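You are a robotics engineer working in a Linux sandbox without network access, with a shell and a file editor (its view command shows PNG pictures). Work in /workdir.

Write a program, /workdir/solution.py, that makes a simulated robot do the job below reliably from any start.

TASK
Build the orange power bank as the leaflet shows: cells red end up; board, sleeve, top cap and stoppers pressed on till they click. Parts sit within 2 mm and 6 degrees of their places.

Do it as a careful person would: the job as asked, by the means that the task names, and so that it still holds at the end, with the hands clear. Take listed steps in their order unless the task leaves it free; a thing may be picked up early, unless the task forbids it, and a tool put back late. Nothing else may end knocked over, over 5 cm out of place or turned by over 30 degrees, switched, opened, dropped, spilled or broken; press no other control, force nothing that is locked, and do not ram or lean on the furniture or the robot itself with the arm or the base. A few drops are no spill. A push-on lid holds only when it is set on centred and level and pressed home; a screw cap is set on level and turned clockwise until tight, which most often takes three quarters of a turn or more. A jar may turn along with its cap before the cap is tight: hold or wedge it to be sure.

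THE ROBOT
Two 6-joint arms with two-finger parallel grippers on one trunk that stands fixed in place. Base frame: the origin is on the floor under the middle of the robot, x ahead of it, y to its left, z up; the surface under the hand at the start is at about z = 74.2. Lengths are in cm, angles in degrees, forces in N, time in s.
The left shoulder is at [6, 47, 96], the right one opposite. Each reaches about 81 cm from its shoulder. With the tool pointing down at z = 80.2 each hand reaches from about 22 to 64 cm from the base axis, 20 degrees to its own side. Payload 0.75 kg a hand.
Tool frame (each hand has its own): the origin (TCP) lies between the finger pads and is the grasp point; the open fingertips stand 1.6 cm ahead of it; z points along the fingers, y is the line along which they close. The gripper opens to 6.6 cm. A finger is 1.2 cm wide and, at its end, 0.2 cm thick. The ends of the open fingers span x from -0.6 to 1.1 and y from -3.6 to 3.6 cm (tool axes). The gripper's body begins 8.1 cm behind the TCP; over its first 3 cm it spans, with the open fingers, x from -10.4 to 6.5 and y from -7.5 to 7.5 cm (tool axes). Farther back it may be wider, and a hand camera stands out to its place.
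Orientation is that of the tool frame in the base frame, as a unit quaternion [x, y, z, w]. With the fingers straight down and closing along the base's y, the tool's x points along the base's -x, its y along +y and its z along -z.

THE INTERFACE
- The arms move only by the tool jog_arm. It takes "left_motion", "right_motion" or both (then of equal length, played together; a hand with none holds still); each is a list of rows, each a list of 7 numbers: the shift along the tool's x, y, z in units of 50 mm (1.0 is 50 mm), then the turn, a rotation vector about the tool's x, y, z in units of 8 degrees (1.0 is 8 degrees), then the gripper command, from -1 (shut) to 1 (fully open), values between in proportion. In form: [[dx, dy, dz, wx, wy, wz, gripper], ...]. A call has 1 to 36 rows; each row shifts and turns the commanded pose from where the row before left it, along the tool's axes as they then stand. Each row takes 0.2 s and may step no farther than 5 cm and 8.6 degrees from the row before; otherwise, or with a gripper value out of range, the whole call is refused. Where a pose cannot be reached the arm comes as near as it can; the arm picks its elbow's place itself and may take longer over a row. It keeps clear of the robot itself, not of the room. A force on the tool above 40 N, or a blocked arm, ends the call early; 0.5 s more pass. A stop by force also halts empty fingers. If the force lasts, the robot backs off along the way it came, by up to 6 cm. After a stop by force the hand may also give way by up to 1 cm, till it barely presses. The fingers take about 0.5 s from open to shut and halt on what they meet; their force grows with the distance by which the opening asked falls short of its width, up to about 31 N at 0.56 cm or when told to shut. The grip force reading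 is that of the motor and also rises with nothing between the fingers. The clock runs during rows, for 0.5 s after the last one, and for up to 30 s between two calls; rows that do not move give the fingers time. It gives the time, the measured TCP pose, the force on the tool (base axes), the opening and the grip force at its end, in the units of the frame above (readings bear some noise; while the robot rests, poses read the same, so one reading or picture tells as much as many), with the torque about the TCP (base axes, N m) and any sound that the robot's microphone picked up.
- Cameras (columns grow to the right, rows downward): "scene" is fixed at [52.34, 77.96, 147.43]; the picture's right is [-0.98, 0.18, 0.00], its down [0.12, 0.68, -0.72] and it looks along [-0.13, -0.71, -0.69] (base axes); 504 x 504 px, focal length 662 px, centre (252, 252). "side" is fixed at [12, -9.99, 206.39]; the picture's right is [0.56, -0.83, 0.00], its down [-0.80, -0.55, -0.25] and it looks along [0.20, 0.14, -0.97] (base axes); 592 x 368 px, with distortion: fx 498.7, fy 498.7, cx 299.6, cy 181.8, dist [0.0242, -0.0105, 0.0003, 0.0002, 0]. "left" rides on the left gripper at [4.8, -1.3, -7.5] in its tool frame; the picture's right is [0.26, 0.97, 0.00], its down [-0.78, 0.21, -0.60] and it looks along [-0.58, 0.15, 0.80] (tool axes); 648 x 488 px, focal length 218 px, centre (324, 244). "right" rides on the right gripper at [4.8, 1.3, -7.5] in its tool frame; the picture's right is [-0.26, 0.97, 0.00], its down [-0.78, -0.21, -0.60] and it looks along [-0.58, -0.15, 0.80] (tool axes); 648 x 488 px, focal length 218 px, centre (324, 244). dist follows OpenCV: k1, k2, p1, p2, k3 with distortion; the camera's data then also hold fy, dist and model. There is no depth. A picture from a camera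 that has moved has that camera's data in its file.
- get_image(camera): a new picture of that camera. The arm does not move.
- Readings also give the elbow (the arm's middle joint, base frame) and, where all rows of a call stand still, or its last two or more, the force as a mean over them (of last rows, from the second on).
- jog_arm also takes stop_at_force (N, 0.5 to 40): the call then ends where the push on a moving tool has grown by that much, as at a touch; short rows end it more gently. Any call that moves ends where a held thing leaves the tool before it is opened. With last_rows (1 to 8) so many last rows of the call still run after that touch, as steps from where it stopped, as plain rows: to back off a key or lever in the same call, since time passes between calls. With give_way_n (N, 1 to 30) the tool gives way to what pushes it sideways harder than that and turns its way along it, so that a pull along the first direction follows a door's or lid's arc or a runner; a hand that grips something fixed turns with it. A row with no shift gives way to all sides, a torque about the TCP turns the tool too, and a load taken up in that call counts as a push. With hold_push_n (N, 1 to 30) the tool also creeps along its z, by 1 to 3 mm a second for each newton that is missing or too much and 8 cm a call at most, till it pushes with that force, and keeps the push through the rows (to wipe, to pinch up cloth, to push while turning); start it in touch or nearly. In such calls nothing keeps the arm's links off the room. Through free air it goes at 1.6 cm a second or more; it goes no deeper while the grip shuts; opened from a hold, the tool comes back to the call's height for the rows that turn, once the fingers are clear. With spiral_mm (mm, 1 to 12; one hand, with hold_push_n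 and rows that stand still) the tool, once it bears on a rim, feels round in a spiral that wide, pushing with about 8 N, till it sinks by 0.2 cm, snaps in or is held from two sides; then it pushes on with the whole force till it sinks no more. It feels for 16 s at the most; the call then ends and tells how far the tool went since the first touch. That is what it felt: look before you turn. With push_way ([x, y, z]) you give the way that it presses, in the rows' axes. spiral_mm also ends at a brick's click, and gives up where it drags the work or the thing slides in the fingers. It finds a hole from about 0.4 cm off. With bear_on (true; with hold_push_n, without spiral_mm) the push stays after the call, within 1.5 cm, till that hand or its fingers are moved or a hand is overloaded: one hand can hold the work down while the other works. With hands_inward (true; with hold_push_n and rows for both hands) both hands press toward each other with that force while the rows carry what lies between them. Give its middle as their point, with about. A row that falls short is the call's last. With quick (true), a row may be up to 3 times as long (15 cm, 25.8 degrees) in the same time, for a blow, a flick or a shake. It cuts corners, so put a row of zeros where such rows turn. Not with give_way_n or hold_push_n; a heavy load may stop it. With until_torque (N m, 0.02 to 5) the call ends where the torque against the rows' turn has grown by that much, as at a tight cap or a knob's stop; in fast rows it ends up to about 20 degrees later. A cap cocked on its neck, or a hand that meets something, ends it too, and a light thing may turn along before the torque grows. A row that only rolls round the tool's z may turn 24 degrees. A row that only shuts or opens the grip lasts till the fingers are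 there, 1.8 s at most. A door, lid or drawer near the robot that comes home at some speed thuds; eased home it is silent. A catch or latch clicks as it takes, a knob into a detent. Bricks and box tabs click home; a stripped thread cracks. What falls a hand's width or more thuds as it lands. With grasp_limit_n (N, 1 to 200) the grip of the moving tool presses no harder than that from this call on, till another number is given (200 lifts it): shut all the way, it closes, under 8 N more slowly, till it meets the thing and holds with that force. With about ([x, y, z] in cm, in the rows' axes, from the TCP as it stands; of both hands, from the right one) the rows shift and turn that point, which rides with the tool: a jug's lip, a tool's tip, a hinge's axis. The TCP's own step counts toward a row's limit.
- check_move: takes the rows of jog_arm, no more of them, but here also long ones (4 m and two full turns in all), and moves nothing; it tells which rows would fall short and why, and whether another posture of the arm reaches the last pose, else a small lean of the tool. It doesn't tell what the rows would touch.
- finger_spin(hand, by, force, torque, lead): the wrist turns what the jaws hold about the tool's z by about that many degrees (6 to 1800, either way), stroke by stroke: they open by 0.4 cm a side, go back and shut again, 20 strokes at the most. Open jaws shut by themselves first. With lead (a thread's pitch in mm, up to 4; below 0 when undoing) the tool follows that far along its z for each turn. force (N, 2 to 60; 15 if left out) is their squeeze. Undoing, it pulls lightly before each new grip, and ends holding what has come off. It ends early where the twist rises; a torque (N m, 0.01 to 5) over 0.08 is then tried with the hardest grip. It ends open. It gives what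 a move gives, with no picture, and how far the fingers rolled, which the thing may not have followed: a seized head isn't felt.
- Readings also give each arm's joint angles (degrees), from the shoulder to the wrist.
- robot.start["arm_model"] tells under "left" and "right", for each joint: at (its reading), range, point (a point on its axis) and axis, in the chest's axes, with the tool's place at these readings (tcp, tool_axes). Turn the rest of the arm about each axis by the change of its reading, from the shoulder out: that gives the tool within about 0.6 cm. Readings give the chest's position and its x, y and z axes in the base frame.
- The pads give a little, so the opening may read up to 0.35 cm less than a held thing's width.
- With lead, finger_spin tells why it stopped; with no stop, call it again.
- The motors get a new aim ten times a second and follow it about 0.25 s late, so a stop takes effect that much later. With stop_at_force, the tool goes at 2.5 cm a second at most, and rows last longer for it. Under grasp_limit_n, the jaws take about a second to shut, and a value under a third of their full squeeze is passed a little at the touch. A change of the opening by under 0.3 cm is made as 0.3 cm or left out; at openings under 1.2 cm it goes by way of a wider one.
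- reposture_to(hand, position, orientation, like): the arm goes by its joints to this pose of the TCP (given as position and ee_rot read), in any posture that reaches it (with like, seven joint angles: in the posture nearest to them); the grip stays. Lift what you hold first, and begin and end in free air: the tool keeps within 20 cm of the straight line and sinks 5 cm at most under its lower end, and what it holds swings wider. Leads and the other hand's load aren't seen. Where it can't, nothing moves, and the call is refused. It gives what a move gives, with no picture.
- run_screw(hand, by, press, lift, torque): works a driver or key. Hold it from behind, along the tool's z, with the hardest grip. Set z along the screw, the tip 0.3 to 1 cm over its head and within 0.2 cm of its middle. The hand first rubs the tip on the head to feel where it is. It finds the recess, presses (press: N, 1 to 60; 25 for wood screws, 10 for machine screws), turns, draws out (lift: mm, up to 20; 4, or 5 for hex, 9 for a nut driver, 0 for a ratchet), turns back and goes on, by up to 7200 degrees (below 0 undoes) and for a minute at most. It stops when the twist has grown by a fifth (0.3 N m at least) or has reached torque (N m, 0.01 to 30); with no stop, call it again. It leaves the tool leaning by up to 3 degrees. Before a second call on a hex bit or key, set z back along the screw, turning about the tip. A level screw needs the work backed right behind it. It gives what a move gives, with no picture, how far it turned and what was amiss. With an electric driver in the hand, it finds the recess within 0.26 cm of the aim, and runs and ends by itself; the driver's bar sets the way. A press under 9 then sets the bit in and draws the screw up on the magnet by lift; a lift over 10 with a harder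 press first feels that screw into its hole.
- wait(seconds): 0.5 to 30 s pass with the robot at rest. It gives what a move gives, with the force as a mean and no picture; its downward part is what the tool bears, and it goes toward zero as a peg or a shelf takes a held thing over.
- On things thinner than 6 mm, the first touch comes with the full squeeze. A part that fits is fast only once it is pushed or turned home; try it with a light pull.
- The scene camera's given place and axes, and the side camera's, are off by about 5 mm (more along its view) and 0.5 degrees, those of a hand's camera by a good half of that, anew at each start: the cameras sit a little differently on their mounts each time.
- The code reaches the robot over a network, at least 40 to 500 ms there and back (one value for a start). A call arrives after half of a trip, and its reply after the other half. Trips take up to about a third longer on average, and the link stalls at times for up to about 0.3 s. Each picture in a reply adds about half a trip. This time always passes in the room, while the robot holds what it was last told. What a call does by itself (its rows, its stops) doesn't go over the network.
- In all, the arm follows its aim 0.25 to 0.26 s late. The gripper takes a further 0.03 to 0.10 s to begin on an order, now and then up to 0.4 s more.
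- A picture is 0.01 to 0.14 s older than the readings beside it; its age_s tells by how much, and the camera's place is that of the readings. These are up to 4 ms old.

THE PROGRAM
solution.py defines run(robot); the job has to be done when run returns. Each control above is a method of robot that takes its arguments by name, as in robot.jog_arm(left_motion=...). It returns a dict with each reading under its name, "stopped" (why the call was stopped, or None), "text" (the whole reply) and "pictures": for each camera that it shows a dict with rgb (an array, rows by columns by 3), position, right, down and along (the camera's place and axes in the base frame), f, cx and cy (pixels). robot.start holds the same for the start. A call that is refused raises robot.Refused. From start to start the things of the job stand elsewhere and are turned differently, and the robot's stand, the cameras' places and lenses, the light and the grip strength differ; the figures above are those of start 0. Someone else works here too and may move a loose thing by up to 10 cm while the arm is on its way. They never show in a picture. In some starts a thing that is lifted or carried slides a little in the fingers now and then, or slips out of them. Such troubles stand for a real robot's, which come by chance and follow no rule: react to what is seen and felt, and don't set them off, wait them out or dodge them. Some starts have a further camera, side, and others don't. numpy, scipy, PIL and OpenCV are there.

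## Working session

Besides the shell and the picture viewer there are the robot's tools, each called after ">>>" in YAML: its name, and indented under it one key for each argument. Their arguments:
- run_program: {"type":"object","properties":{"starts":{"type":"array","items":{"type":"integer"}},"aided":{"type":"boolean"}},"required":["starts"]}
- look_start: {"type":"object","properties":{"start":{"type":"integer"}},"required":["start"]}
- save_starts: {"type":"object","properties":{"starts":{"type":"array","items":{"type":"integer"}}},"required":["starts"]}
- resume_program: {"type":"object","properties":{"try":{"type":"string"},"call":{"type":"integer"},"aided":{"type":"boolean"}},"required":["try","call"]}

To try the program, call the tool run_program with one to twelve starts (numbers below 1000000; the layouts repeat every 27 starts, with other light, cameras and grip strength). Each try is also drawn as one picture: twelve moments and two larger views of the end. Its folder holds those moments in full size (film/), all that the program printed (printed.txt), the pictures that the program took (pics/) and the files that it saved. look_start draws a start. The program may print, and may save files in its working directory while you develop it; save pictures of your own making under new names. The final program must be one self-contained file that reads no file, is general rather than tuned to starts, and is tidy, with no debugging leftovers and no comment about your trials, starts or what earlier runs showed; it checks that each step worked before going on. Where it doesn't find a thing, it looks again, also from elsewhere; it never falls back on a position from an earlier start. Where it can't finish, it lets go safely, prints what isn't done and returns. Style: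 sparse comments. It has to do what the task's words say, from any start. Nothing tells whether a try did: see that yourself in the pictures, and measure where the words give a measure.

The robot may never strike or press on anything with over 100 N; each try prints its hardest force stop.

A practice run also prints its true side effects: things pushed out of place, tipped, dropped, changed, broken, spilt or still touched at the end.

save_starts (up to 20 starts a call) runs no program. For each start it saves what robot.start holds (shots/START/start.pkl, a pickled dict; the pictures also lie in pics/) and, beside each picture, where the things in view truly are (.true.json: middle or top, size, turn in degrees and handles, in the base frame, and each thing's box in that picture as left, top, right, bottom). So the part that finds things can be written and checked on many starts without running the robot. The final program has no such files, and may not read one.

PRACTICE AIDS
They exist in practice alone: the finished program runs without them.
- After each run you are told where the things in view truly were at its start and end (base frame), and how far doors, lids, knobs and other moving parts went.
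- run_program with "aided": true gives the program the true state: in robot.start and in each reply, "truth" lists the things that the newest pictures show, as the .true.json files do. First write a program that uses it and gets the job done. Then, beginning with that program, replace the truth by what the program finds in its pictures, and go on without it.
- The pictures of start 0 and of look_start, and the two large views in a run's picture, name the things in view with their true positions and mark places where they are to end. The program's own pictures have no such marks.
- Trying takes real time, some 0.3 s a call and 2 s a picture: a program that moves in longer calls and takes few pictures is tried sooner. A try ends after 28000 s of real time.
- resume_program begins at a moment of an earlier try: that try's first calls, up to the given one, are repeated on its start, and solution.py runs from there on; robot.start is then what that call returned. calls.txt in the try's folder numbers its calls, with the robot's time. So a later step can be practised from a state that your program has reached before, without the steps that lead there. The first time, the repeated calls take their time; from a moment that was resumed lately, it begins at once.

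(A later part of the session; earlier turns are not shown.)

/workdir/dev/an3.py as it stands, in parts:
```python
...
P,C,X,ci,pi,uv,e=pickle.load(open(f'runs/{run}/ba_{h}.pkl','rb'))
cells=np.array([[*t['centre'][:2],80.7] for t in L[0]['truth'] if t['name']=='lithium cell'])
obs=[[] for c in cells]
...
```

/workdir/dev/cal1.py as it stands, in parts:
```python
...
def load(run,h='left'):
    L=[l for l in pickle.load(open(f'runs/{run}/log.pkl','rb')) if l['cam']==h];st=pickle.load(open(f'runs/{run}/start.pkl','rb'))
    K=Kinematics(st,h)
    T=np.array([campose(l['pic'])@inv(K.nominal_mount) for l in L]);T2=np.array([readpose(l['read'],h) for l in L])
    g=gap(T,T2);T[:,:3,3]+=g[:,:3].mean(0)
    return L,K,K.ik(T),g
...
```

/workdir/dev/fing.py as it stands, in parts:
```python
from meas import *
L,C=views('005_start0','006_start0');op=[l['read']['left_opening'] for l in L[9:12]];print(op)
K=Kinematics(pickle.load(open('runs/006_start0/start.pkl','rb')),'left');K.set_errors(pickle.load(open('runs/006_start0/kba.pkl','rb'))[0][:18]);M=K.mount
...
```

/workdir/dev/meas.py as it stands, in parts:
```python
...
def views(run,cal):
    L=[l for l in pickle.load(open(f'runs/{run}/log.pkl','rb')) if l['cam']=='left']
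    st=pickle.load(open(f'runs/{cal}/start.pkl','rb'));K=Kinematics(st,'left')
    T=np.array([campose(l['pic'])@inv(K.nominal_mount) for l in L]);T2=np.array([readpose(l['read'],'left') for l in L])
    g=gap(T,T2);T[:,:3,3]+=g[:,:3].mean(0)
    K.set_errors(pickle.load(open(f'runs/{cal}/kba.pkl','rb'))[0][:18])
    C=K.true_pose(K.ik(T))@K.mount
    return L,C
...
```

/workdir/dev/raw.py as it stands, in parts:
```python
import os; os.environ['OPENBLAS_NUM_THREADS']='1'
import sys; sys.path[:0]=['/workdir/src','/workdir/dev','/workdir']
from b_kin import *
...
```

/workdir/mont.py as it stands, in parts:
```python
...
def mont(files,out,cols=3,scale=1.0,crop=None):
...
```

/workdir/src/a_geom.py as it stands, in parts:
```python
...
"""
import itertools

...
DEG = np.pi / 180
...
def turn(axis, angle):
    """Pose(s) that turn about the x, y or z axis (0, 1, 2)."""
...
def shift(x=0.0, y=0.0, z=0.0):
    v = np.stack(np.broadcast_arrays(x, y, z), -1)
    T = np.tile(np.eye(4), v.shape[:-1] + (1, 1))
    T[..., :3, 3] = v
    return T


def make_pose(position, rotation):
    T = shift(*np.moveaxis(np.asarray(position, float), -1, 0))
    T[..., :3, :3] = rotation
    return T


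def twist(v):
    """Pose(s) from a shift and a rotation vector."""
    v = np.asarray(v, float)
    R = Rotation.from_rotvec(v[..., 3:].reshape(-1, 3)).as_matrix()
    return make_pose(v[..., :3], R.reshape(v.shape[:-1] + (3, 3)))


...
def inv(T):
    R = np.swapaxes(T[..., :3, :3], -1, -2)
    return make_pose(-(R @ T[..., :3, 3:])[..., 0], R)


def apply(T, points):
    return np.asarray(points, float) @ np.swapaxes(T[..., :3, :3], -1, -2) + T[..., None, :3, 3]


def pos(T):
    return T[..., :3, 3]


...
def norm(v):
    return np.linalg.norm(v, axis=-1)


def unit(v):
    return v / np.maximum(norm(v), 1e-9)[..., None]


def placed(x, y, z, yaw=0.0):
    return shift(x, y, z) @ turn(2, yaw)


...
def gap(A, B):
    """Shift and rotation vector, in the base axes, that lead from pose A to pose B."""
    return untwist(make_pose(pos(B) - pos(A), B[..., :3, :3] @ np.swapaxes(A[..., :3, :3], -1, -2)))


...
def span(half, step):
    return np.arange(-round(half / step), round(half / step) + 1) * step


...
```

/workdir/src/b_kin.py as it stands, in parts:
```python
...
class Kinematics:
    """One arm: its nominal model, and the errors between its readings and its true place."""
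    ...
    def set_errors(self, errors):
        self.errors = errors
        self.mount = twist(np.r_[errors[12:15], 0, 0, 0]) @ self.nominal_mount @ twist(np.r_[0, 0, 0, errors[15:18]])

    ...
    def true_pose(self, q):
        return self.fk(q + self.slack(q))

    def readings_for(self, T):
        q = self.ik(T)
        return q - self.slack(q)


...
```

View /workdir/v/a.png

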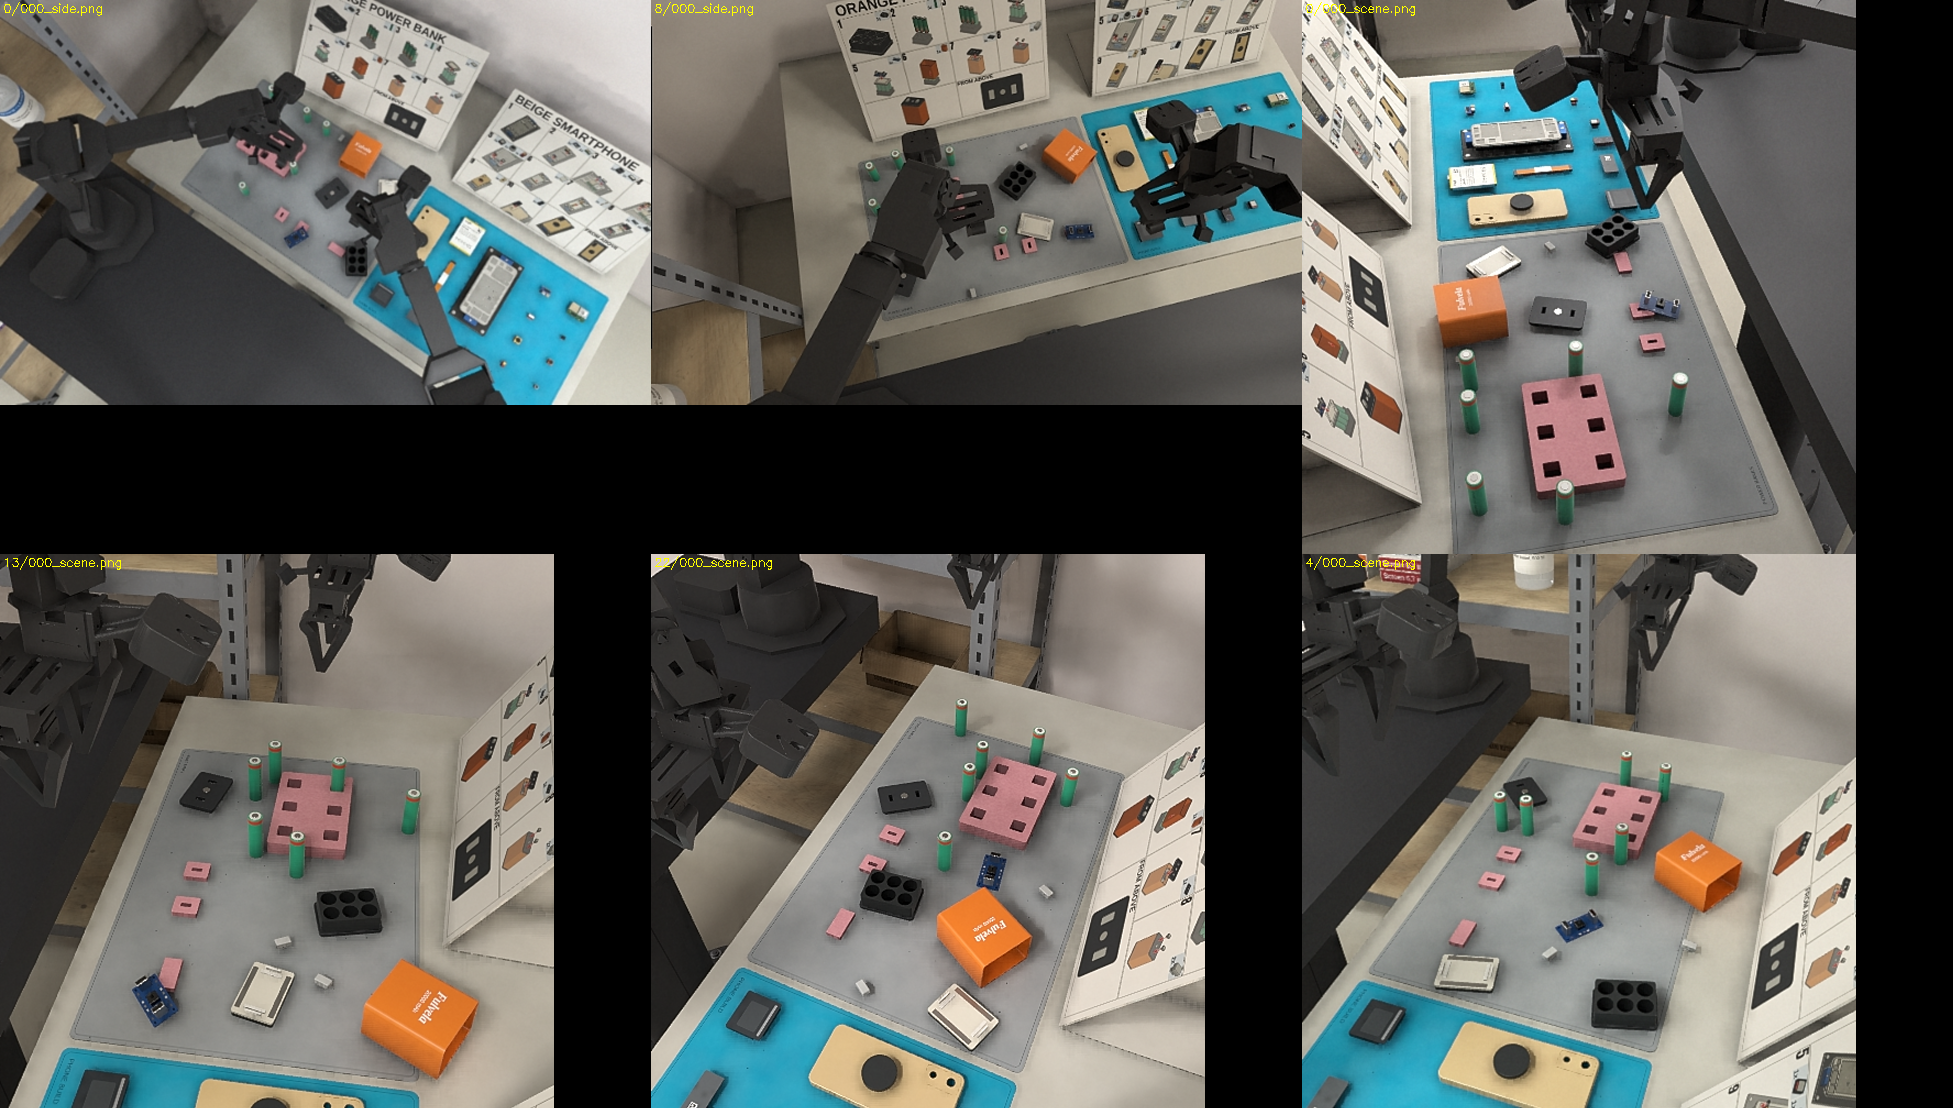

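```bash
cd /workdir; cat > src/d_shapes.py <<'EOF'
from c_arm import *  #DEV


# ---------------------------------------------------------------- shapes of the parts

# What tells the two sides of an edge apart: weights of red, green and blue.
NONE, ANY, LIGHT, DARK, GREEN, RED, ORANGE, BLUE, PALE = range(9)
CUES = np.array([[0, 0, 0], [0, 0, 0], [.6, .6, .6], [-.6, -.6, -.6], [-.7, .7, 0], [.7, -.7, 0],
                 [.7, 0, -.7], [-.7, 0, .7], [1, 0, 0]], np.float32)
UP = np.array([0.0, 0.0, 1.0])


def prism(length, width, bottom, top, radius=0.0, at=(0, 0)):
    """An upright block with rounded corners, as the planes that bound it."""
    a = np.arange(16) * np.pi / 8 if radius else np.arange(4) * np.pi / 2
    n = np.c_[np.cos(a), np.sin(a)]
    reach = np.abs(n) @ [length / 2 - radius, width / 2 - radius] + radius + n @ at
    return np.vstack([np.c_[n, 0 * a, -reach], [0, 0, 1, -top], [0, 0, -1, bottom]])


def distance(solid, points):
    return (points @ solid[:, :3].T + solid[:, 3]).max(-1)


def outline(length, width, radius, step):
    """Points all round a rounded rectangle, anticlockwise, and the outward directions there."""
    points, angles = [], []
    half = np.array([length, width]) / 2 - radius
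    corners = half * [[1, 1], [-1, 1], [-1, -1], [1, -1]]
    for k in range(4):
        count = int(round(norm(corners[k] - corners[k - 1]) / step))
        for t in (np.arange(count) + 0.5) / max(count, 1):
            points.append(corners[k - 1] + t * (corners[k] - corners[k - 1]))
            angles.append(k)
        count = int(round(radius * np.pi / 2 / step))
        points += [corners[k]] * count
        angles += list(k + (np.arange(count) + 0.5) / max(count, 1))
    a = np.array(angles) * np.pi / 2
    out = np.c_[np.cos(a), np.sin(a), 0 * a]
    return np.c_[points, 0 * a] + radius * out, out


class Shape:
    """A part in its own frame, whose origin is the middle of its foot.

    Each edge sample has a place, a direction, the normals of the faces to its left and right, and a
    cue for when one of those faces is seen and for when both are.
    """

    def __init__(self, name, size, colour, step=0.35):
        self.name, self.size, self.colour, self.step = name, np.array(size, float), colour, step
        self.middle = np.array([0, 0, size[2] / 2])
        self.samples = np.zeros((0, 4, 3))
        self.cues = np.zeros((0, 3), int)
        self.solids = []
        self.group = np.zeros(0, int)  #DBG

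    def edge(self, places, along, left, right, outer, crease):
        new = np.stack(np.broadcast_arrays(places, along, left, right), -2).reshape(-1, 4, 3)
        self.samples = np.concatenate([self.samples, new])
        self.cues = np.concatenate([self.cues, np.tile([NONE, outer, crease], (len(new), 1))])
        self.group = np.r_[self.group, np.full(len(new), self.group.max(initial=-1) + 1)]  #DBG

    def ring(self, length, width, radius, z, face, outer=NONE, crease=NONE, at=(0, 0)):
        points, out = outline(length, width, radius, min(self.step, (length + width) / 6))
        along = np.cross(UP, out)
        way, left, right = {"top": (1, UP, out), "foot": (1, out, -UP), "mark": (1, UP, UP),
                            "under": (-1, -UP, -UP), "band": (1, out, out),
                            "inner top": (1, -out, UP), "inner foot": (1, -UP, -out)}[face]
        self.edge(points + [*at, z], way * along, left, right, outer, crease)

    def block(self, length, width, radius, bottom, top, cue, crease=NONE, at=(0, 0), foot=True, solid=True):
        self.ring(length, width, radius, top, "top", cue, crease, at)
        if foot:
            self.ring(length, width, radius, bottom, "foot", cue, NONE, at)
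        if top - bottom > 0.6 and cue != NONE:
            a = (np.arange(24) + 0.5) * np.pi / 12
            before, out, after = (np.c_[np.cos(b), np.sin(b), 0 * b] for b in (a - np.pi / 24, a, a + np.pi / 24))
            side = np.sign(out) * [length / 2 - radius, width / 2 - radius, 0] + radius * out + [*at, 0]
            count = int((top - bottom) / self.step)
            z = bottom + (np.arange(count) + 0.5) / count * (top - bottom)
            self.edge(side + z[:, None, None] * UP, UP, before, after, cue, NONE)
        if solid:
            self.solids.append(prism(length, width, bottom, top, radius, at))


HOLES = [(x, y) for y in (1.1, -1.1) for x in (-2.2, 0, 2.2)]
PORTS = [(-2.0, 0), (2.0, 0)]

CARRIER = Shape("carrier", (7.4, 5.2, 2.4), "dark")
CARRIER.block(7.4, 5.2, 0.5, 0, 0.4, DARK)
CARRIER.block(6.86, 4.66, 0.3, 0.4, 2.4, DARK, foot=False)
for hole in HOLES:
    CARRIER.ring(1.87, 1.87, 0.935, 2.4, "mark", crease=DARK, at=hole)

CELL = Shape("cell", (1.8, 1.8, 6.5), "green", 0.25)
CELL.block(1.8, 1.8, 0.9, 0, 6.5, GREEN)
CELL.ring(1.5, 1.5, 0.75, 6.5, "mark", crease=PALE)
CELL.ring(1.8, 1.8, 0.9, 5.6, "band", crease=RED)
CELL.ring(1.8, 1.8, 0.9, 6.1, "band", crease=GREEN)

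FRAME = Shape("frame", (6.9, 4.7, 1.2), "white")
FRAME.ring(6.9, 4.7, 0.3, 0.8, "top", ANY, LIGHT)
FRAME.ring(6.9, 4.7, 0.3, 0.5, "band", crease=LIGHT)
FRAME.ring(6.9, 4.7, 0.3, 0, "foot", DARK)
FRAME.solids.append(prism(6.9, 4.7, 0, 0.8, 0.3))
for end in (-1, 1):
    FRAME.ring(5.6, 0.6, 0, 0.8, "mark", crease=ANY, at=(0, 1.9 * end))
    FRAME.block(0.4, 2.4, 0, 0.8, 1.1, ANY, ANY, (2.45 * end, 0), foot=False)
    FRAME.block(0.2, 1.8, 0, 0.8, 1.2, ANY, ANY, (3.05 * end, 0), foot=False)

BOARD = Shape("board", (5.6, 3.0, 1.6), "blue", 0.25)
BOARD.block(5.6, 3.0, 0.15, 0, 0.16, BLUE)
for port in PORTS:
    BOARD.ring(0.7, 1.45, 0, 1.6, "mark", crease=LIGHT, at=port)
    BOARD.ring(0.55, 1.3, 0, 1.6, "mark", crease=DARK, at=port)
    BOARD.solids.append(prism(0.7, 1.45, 0.16, 1.6, at=port))

SLEEVE = Shape("sleeve", (7.4, 5.2, 8.7), "orange", 0.45)
SLEEVE.block(7.4, 5.2, 0.5, 0, 8.7, ORANGE, solid=False)
SLEEVE.ring(7.04, 4.84, 0.32, 8.7, "inner top", ANY)
SLEEVE.ring(7.04, 4.84, 0.32, 0, "inner foot", ANY)
for end in (-1, 1):
    SLEEVE.solids += [prism(0.18, 4.8, 0, 8.7, at=(3.61 * end, 0)), prism(7.0, 0.18, 0, 8.7, at=(0, 2.51 * end))]

CAP = Shape("cap", (7.4, 5.2, 1.0), "dark")
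CAP.block(7.4, 5.2, 0.5, 0.5, 1.0, DARK)
CAP.solids.append(prism(6.9, 4.7, 0, 0.5, 0.3))
CAP.ring(1.05, 1.05, 0.525, 1.0, "mark", crease=LIGHT)
for port in PORTS:
    CAP.ring(0.55, 1.28, 0, 1.0, "mark", crease=DARK, at=port)

STOPPER = Shape("stopper", (1.0, 1.8, 1.2), "grey", 0.15)
STOPPER.block(1.0, 1.8, 0.1, 0.5, 1.2, ANY, LIGHT)
STOPPER.block(0.45, 1.2, 0, 0, 0.5, ANY)
EOF
cat > src/e_vision.py <<'EOF'
from d_shapes import *  #DEV


# ---------------------------------------------------------------- pictures

# Convex pieces of one finger; y counts outward from its pad.
FINGER = [np.array(piece) for piece in (
    [[x, y, 1.6] for x in (0, 1.0) for y in (0, 0.25)] + [[x, y, -5.9] for x in (-2.0, 1.5) for y in (0.55, 2.4)]
    + [[2.15, 0.4, -4.0], [2.0, 2.3, -4.4]],
    [[x, y, z] for x, z in ((2.2, -4.0), (2.75, -4.6), (2.75, -5.5), (2.1, -7.0), (-1.5, -7.0), (-2.0, -5.9))
     for y in (0.55, 2.4)])]


class View:
    """A picture from a hand camera, with what is needed to place it."""

    def __init__(self, arm, picture):
        self.arm, self.q, self.rgb = arm, arm.q, picture["rgb"]
        self.matrix = np.array([[picture["f"], 0, picture["cx"] - 0.5], [0, picture["f"], picture["cy"] - 0.5],
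                                [0, 0, 1]])
        self.free = free_pixels(self.matrix, arm.mount, arm.opening, self.rgb.shape[:2])
        self.blockers = []
        self.place()

    def place(self):
        self.tool = self.arm.true_pose(self.q)
        self.pose = self.tool @ self.arm.mount

    @functools.cached_property
    def tone(self):
        return cv2.GaussianBlur(np.sqrt(self.rgb.astype(np.float32) / 255), (0, 0), 0.6)

    def project(self, points):
        return project(self.matrix, self.pose, points)

    def shows(self, pixels):
        return lookup(self.free, pixels) > 0

    def from_above(self, image, z, corner, scale, size):
        """The image laid out on a level plane; columns run along x and rows along y."""
        H = self.matrix @ inv(self.pose)[:3] @ [[scale, 0, corner[0]], [0, scale, corner[1]], [0, 0, z], [0, 0, 1]]
        flat = cv2.warpPerspective(image, H, size, flags=cv2.INTER_LINEAR | cv2.WARP_INVERSE_MAP)
        seen = cv2.warpPerspective(self.free, H, size, flags=cv2.INTER_NEAREST | cv2.WARP_INVERSE_MAP) > 0
        depth = H[2, 0] * np.arange(size[0]) + H[2, 1] * np.arange(size[1])[:, None] + H[2, 2]
        return flat, seen & (depth > 1), H


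def project(matrix, camera, points):
    p = (points - pos(camera)) @ camera[:3, :3] @ matrix.T
    return p[..., :2] / np.maximum(p[..., 2:], 1e-3)


def lookup(image, pixels):
    """The image's values at the pixels; zero outside it."""
    flat = np.clip(np.nan_to_num(pixels), -9, 9999).reshape(-1, 2).astype(np.float32)
    padded = np.resize(flat, (len(flat) // 512 + 1, 512, 2))
    values = cv2.remap(image, padded, None, cv2.INTER_LINEAR).reshape(-1, *image.shape[2:])
    return values[:len(flat)].reshape(pixels.shape[:-1] + image.shape[2:])


def free_pixels(matrix, mount, opening, size):
    free = np.ones(size, np.uint8)
    for piece, side in itertools.product(FINGER, (1, -1)):
        corners = project(matrix, mount, (piece + [0, opening / 2, 0]) * [1, side, 1])
        cv2.fillConvexPoly(free, cv2.convexHull(np.clip(corners, -9999, 9999).astype(np.int32)), 0)
    return cv2.erode(free, np.ones((7, 7)), borderValue=0)


def hidden(points, eye, solids):
    """Which of the points lie behind one of the solids."""
    result = np.zeros(len(points), bool)
    for solid in solids:
        outside = points @ solid[:, :3].T + solid[:, 3] + 0.045
        rate = (eye - points) @ solid[:, :3].T
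        t = -outside / np.where(np.abs(rate) < 1e-9, 1e-9, rate)
        result |= np.where(rate < 0, t, 0).max(1) < np.where(rate >= 0, t, 1).min(1)
    return result


def solids_of(shape, pose):
    return [solid @ inv(pose) for solid in shape.solids]


def facing(shape, eye):
    """The cue of each edge sample as seen from a point of the part's frame, and which side is inside."""
    towards = eye[..., None, :] - shape.samples[:, 0]
    left, right = (np.sum(towards * shape.samples[:, k], -1) > 0.03 * norm(towards) * (shape.samples[:, 1, 2] == 0)
                   for k in (2, 3))
    return shape.cues[np.arange(len(shape.cues)), left.astype(int) + right], np.where(left, 1.0, -1.0)


def edges_in_sight(shape, pose, view, others=()):
    eye = pos(inv(pose) @ view.pose)
    cue, inside = facing(shape, eye)
    points = shape.samples[:, 0]
    index = np.flatnonzero((cue != NONE) & view.shows(view.project(apply(pose, points))))
    solids = shape.solids + [solid @ pose for solid in list(others) + view.blockers]
    index = index[~hidden(points[index], eye, solids)]
    return points[index], shape.samples[index, 1] * inside[index, None], cue[index], index


def response(change, cue):
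    return np.where(cue == ANY, norm(change), np.sum(change * CUES[cue], -1))


def measure_edges(view, points, along, cue, reach):
    """Looks across each edge for where it truly lies: its inward normal, its offset and how plain it is."""
    pixels = view.project(points)
    tangent = unit(view.project(points + 0.02 * along) - pixels)
    normal = np.stack([tangent[:, 1], -tangent[:, 0]], -1)
    step = 0.5 if reach < 4 else 1.0
    offsets = span(reach + 1 + step, step)
    line = pixels[:, None] + offsets[:, None] * normal[:, None]
    profile = sum(lookup(view.tone, line + s * tangent[:, None]) for s in (-1, 0, 1)) / 3
    k = int(round(1 / step))
    r = response(profile[:, 2 * k:] - profile[:, :-2 * k], cue[:, None]) * view.shows(line[:, k:-k])
    offsets = offsets[k + 1:-k - 1]
    before, here, after = r[:, :-2], r[:, 1:-1], r[:, 2:]
    merit = np.where((here >= before) & (here > after) & (here > 0.025),
                     np.sqrt(np.abs(here)) * np.exp(-0.7 * (offsets / reach) ** 2), 0)
    best = np.arange(len(r)), merit.argmax(1)
    bend = np.minimum(before[best] - 2 * here[best] + after[best], -1e-6)
    offset = offsets[best[1]] + step * np.clip((before[best] - after[best]) / (2 * bend), -0.5, 0.5)
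    return normal, offset, np.where(merit[best] > 0, np.minimum(here[best] / 0.09, 1), 0)


Fit = collections.namedtuple("Fit", "pose support count spread")


def fit(shape, guess, views, spread, others=(), slack=0.4):
    """Fits a part's edges to pictures. Spread is how far, in the base axes, it may be from the guess."""
    pose, centre = guess, shape.middle
    prior = np.diag(1 / np.asarray(spread, float) ** 2)
    for k, share in enumerate([1, 1, 0.7, 0.5, 0.3, 0.2, 0, 0, 0]):
        if k % 3 == 0:
            sights = [edges_in_sight(shape, pose, view, others) for view in views]
        middle = pose @ shift(*centre)
        H, g = prior.copy(), prior @ gap(middle, guess @ shift(*centre))
        found = count = 0
        for view, (points, along, cue, _) in zip(views, sights):
            if len(points) < 6:
                continue
            points = apply(pose, points)
            local = (points - pos(view.pose)) @ view.pose[:3, :3]
            zoom = view.matrix[0, 0] / np.maximum(local[:, 2], 1)
            reach = np.clip(share * slack * np.median(zoom), 2, 24)
            normal, offset, plain = measure_edges(view, points, along @ pose[:3, :3].T, cue, reach)
            slope = np.c_[normal, -np.sum(normal * local[:, :2], 1) / local[:, 2]] * zoom[:, None]
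            slope = slope @ view.pose[:3, :3].T
            J = np.c_[slope, np.cross(points - pos(middle), slope)]
            scale = max(0.7, 0.6 * reach * (share > 0))
            w = plain / (1 + (offset / scale) ** 2) ** 2 / scale ** 2
            H += J.T @ (w[:, None] * J)
            g += J.T @ (w * offset)
            found += np.sum(np.minimum(2 * plain, 1) * np.exp(-0.5 * (offset / 0.9) ** 2))
            count += len(points)
        move = np.linalg.solve(H, g)
        pose = make_pose(pos(middle) + move[:3], twist(move)[:3, :3] @ pose[:3, :3]) @ shift(*-centre)
    return Fit(pose, found / max(count, 1), count, np.sqrt(np.diag(np.linalg.inv(H))))
EOF
sed -i 's/^import itertools/import collections\nimport functools\nimport itertools/' src/a_geom.py
cat > dev/vis.py <<'EOF'
import os; os.environ['OPENBLAS_NUM_THREADS']='1'
import sys; sys.path[:0]=['/workdir/src','/workdir/dev','/workdir']
from e_vision import *
from mont import *
import pickle,time
np.set_printoptions(precision=2,suppress=True,linewidth=170)
def oldviews(run,cal):
    import meas
    L,C=meas.views(run,cal);K=Kinematics(pickle.load(open(f'runs/{cal}/start.pkl','rb')),'left');K.set_errors(pickle.load(open(f'runs/{cal}/kba.pkl','rb'))[0][:18])
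    V=[]
    for l,c in zip(L,C):
        K.q=K.readings_for(c@inv(K.mount));K.opening=l['read']['left_opening'];V.append(View(K,l['pic']))
    return V,L
def draw(view,items,others=(),size=600,centre=None,r=None,gam=.7,text=''):
    im=(255*(view.rgb[...,::-1]/255.)**gam).astype(np.uint8)
    if r is None:
        sh,T=items[0];px=view.project(apply(T,sh.samples[:,0]));centre=(px.max(0)+px.min(0))/2;r=min(np.ptp(px,axis=0).max()*.62+4,330)
    s=size/(2*r);M=np.array([[s,0,size/2-centre[0]*s],[0,s,size/2-centre[1]*s]])
    o=cv2.warpAffine(im,M,(size,size),flags=cv2.INTER_CUBIC)
    for sh,T in items:
        P,A,cue,_=edges_in_sight(sh,T,view,others)
        if len(P)<1: continue
        P=apply(T,P);n,off,pl=measure_edges(view,P,A@T[:3,:3].T,cue,2)
        for p,e,w in zip(view.project(P),off,pl):
            c=M@[*p,1];cv2.circle(o,(int(c[0]*8),int(c[1]*8)),12,(0,255,0) if w>0 and abs(e)<.7 else (0,255,255) if w>0 else (0,0,255),-1,cv2.LINE_AA,3)
    cv2.putText(o,text,(3,16),0,.55,(255,0,255),2)
    return o
def tr_pose(t,shape):
    yaw=t['yaw']*DEG;R=turn(2,yaw)@turn(0,t['tilt']*DEG)
    return make_pose(t['centre'],R[:3,:3])@shift(*-shape.middle)
NAMES={'cell carrier':CARRIER,'lithium cell':CELL,'contact frame':FRAME,'charger board':BOARD,'case sleeve':SLEEVE,'top cap':CAP,'dust stopper':STOPPER}
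EOF
cat > dev/t1.py <<'EOF'
from vis import *
V,L=oldviews('005_start0','006_start0')
W,_=oldviews('006_start0','006_start0')
ims=[]
for v in V[9:12]:
    im=v.rgb[...,::-1].copy();im[cv2.morphologyEx(v.free,cv2.MORPH_GRADIENT,np.ones((2,2)))>0]=(0,0,255);ims.append(cv2.resize(im,(600,452)))
truth=pickle.load(open('dev/truth.pkl','rb'))[0]
G=shift(6,47,0)@turn(2,.5*DEG)@shift(-6,-47,0)
out={}
for name,idx,k in (('top cap',[0,1],0),('cell carrier',[4,5],0),('contact frame',[7],0),('charger board',[2,3],0),('case sleeve',[1,8],0),('dust stopper',[0,6],0),('lithium cell',[9,0],5)):
    t=[t for t in truth if t['name']==name][k];sh=NAMES[name];T=G@tr_pose(t,sh)
    if sh is BOARD: T=G@placed(28.3,10.7,74.6,-25*DEG)@turn(1,-10*DEG)
    near=sorted(W,key=lambda v:norm(pos(v.pose)-pos(T))+100*(not v.shows(v.project(apply(T,sh.samples[:,0]))).mean()>.9))[:12]
    vs=[V[i] for i in idx]+near
    t0=time.time();f=fit(sh,T,vs,[.5,.5,.3,.1,.1,.1]);f=fit(sh,f.pose,vs,[.5,.5,.3,.1,.1,.1])
    print(name,gap(T,f.pose)[:3],gap(T,f.pose)[3:]/DEG,f.support,f.count,f.spread,time.time()-t0)
    ims+=[draw(v,[(sh,f.pose)]) for v in vs[:2 if sh not in(CAP,) else 1]];out[name]=(f.pose,vs)
mont(ims,'v/a.png',4,.8)
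pickle.dump(out,open('dev/t1.pkl','wb'))
EOF
python3 dev/t1.py
```

```text
top cap [ 0.169 -0.371  0.034] [ 0.147  0.197 -0.606] 0.9030124342683143 1383 [0.003 0.003 0.006 0.003 0.002 0.001] 0.1889660358428955
cell carrier [-0.043 -0.231  0.005] [ 0.889 -0.075 -0.228] 0.7641845106471252 2522 [0.002 0.003 0.004 0.002 0.002 0.001] 0.21417474746704102
contact frame [-0.05  -0.373 -0.072] [ 4.451  2.96  -0.344] 0.6236343559421985 3232 [0.005 0.005 0.008 0.003 0.003 0.002] 0.21399164199829102
charger board [ 0.217 -0.202  0.121] [ 4.158 -0.592 -0.011] 0.7365065864781973 1820 [0.002 0.003 0.006 0.003 0.002 0.001] 0.16952824592590332
case sleeve [ 0.108 -0.502  0.085] [ 0.409 -0.006 -1.08 ] 0.8380110224086844 1335 [0.005 0.005 0.008 0.003 0.001 0.001] 0.1539473533630371
dust stopper [ 0.081 -0.364 -0.028] [ 5.247 -6.246 -1.193] 0.7219993108806733 915 [0.007 0.009 0.011 0.009 0.011 0.007] 0.11202549934387207
lithium cell [ 0.257 -0.342  0.049] [ 0.454 -0.41   2.693] 0.6799212351912687 1609 [0.004 0.004 0.007 0.001 0.001 0.037] 0.15354156494140625
```

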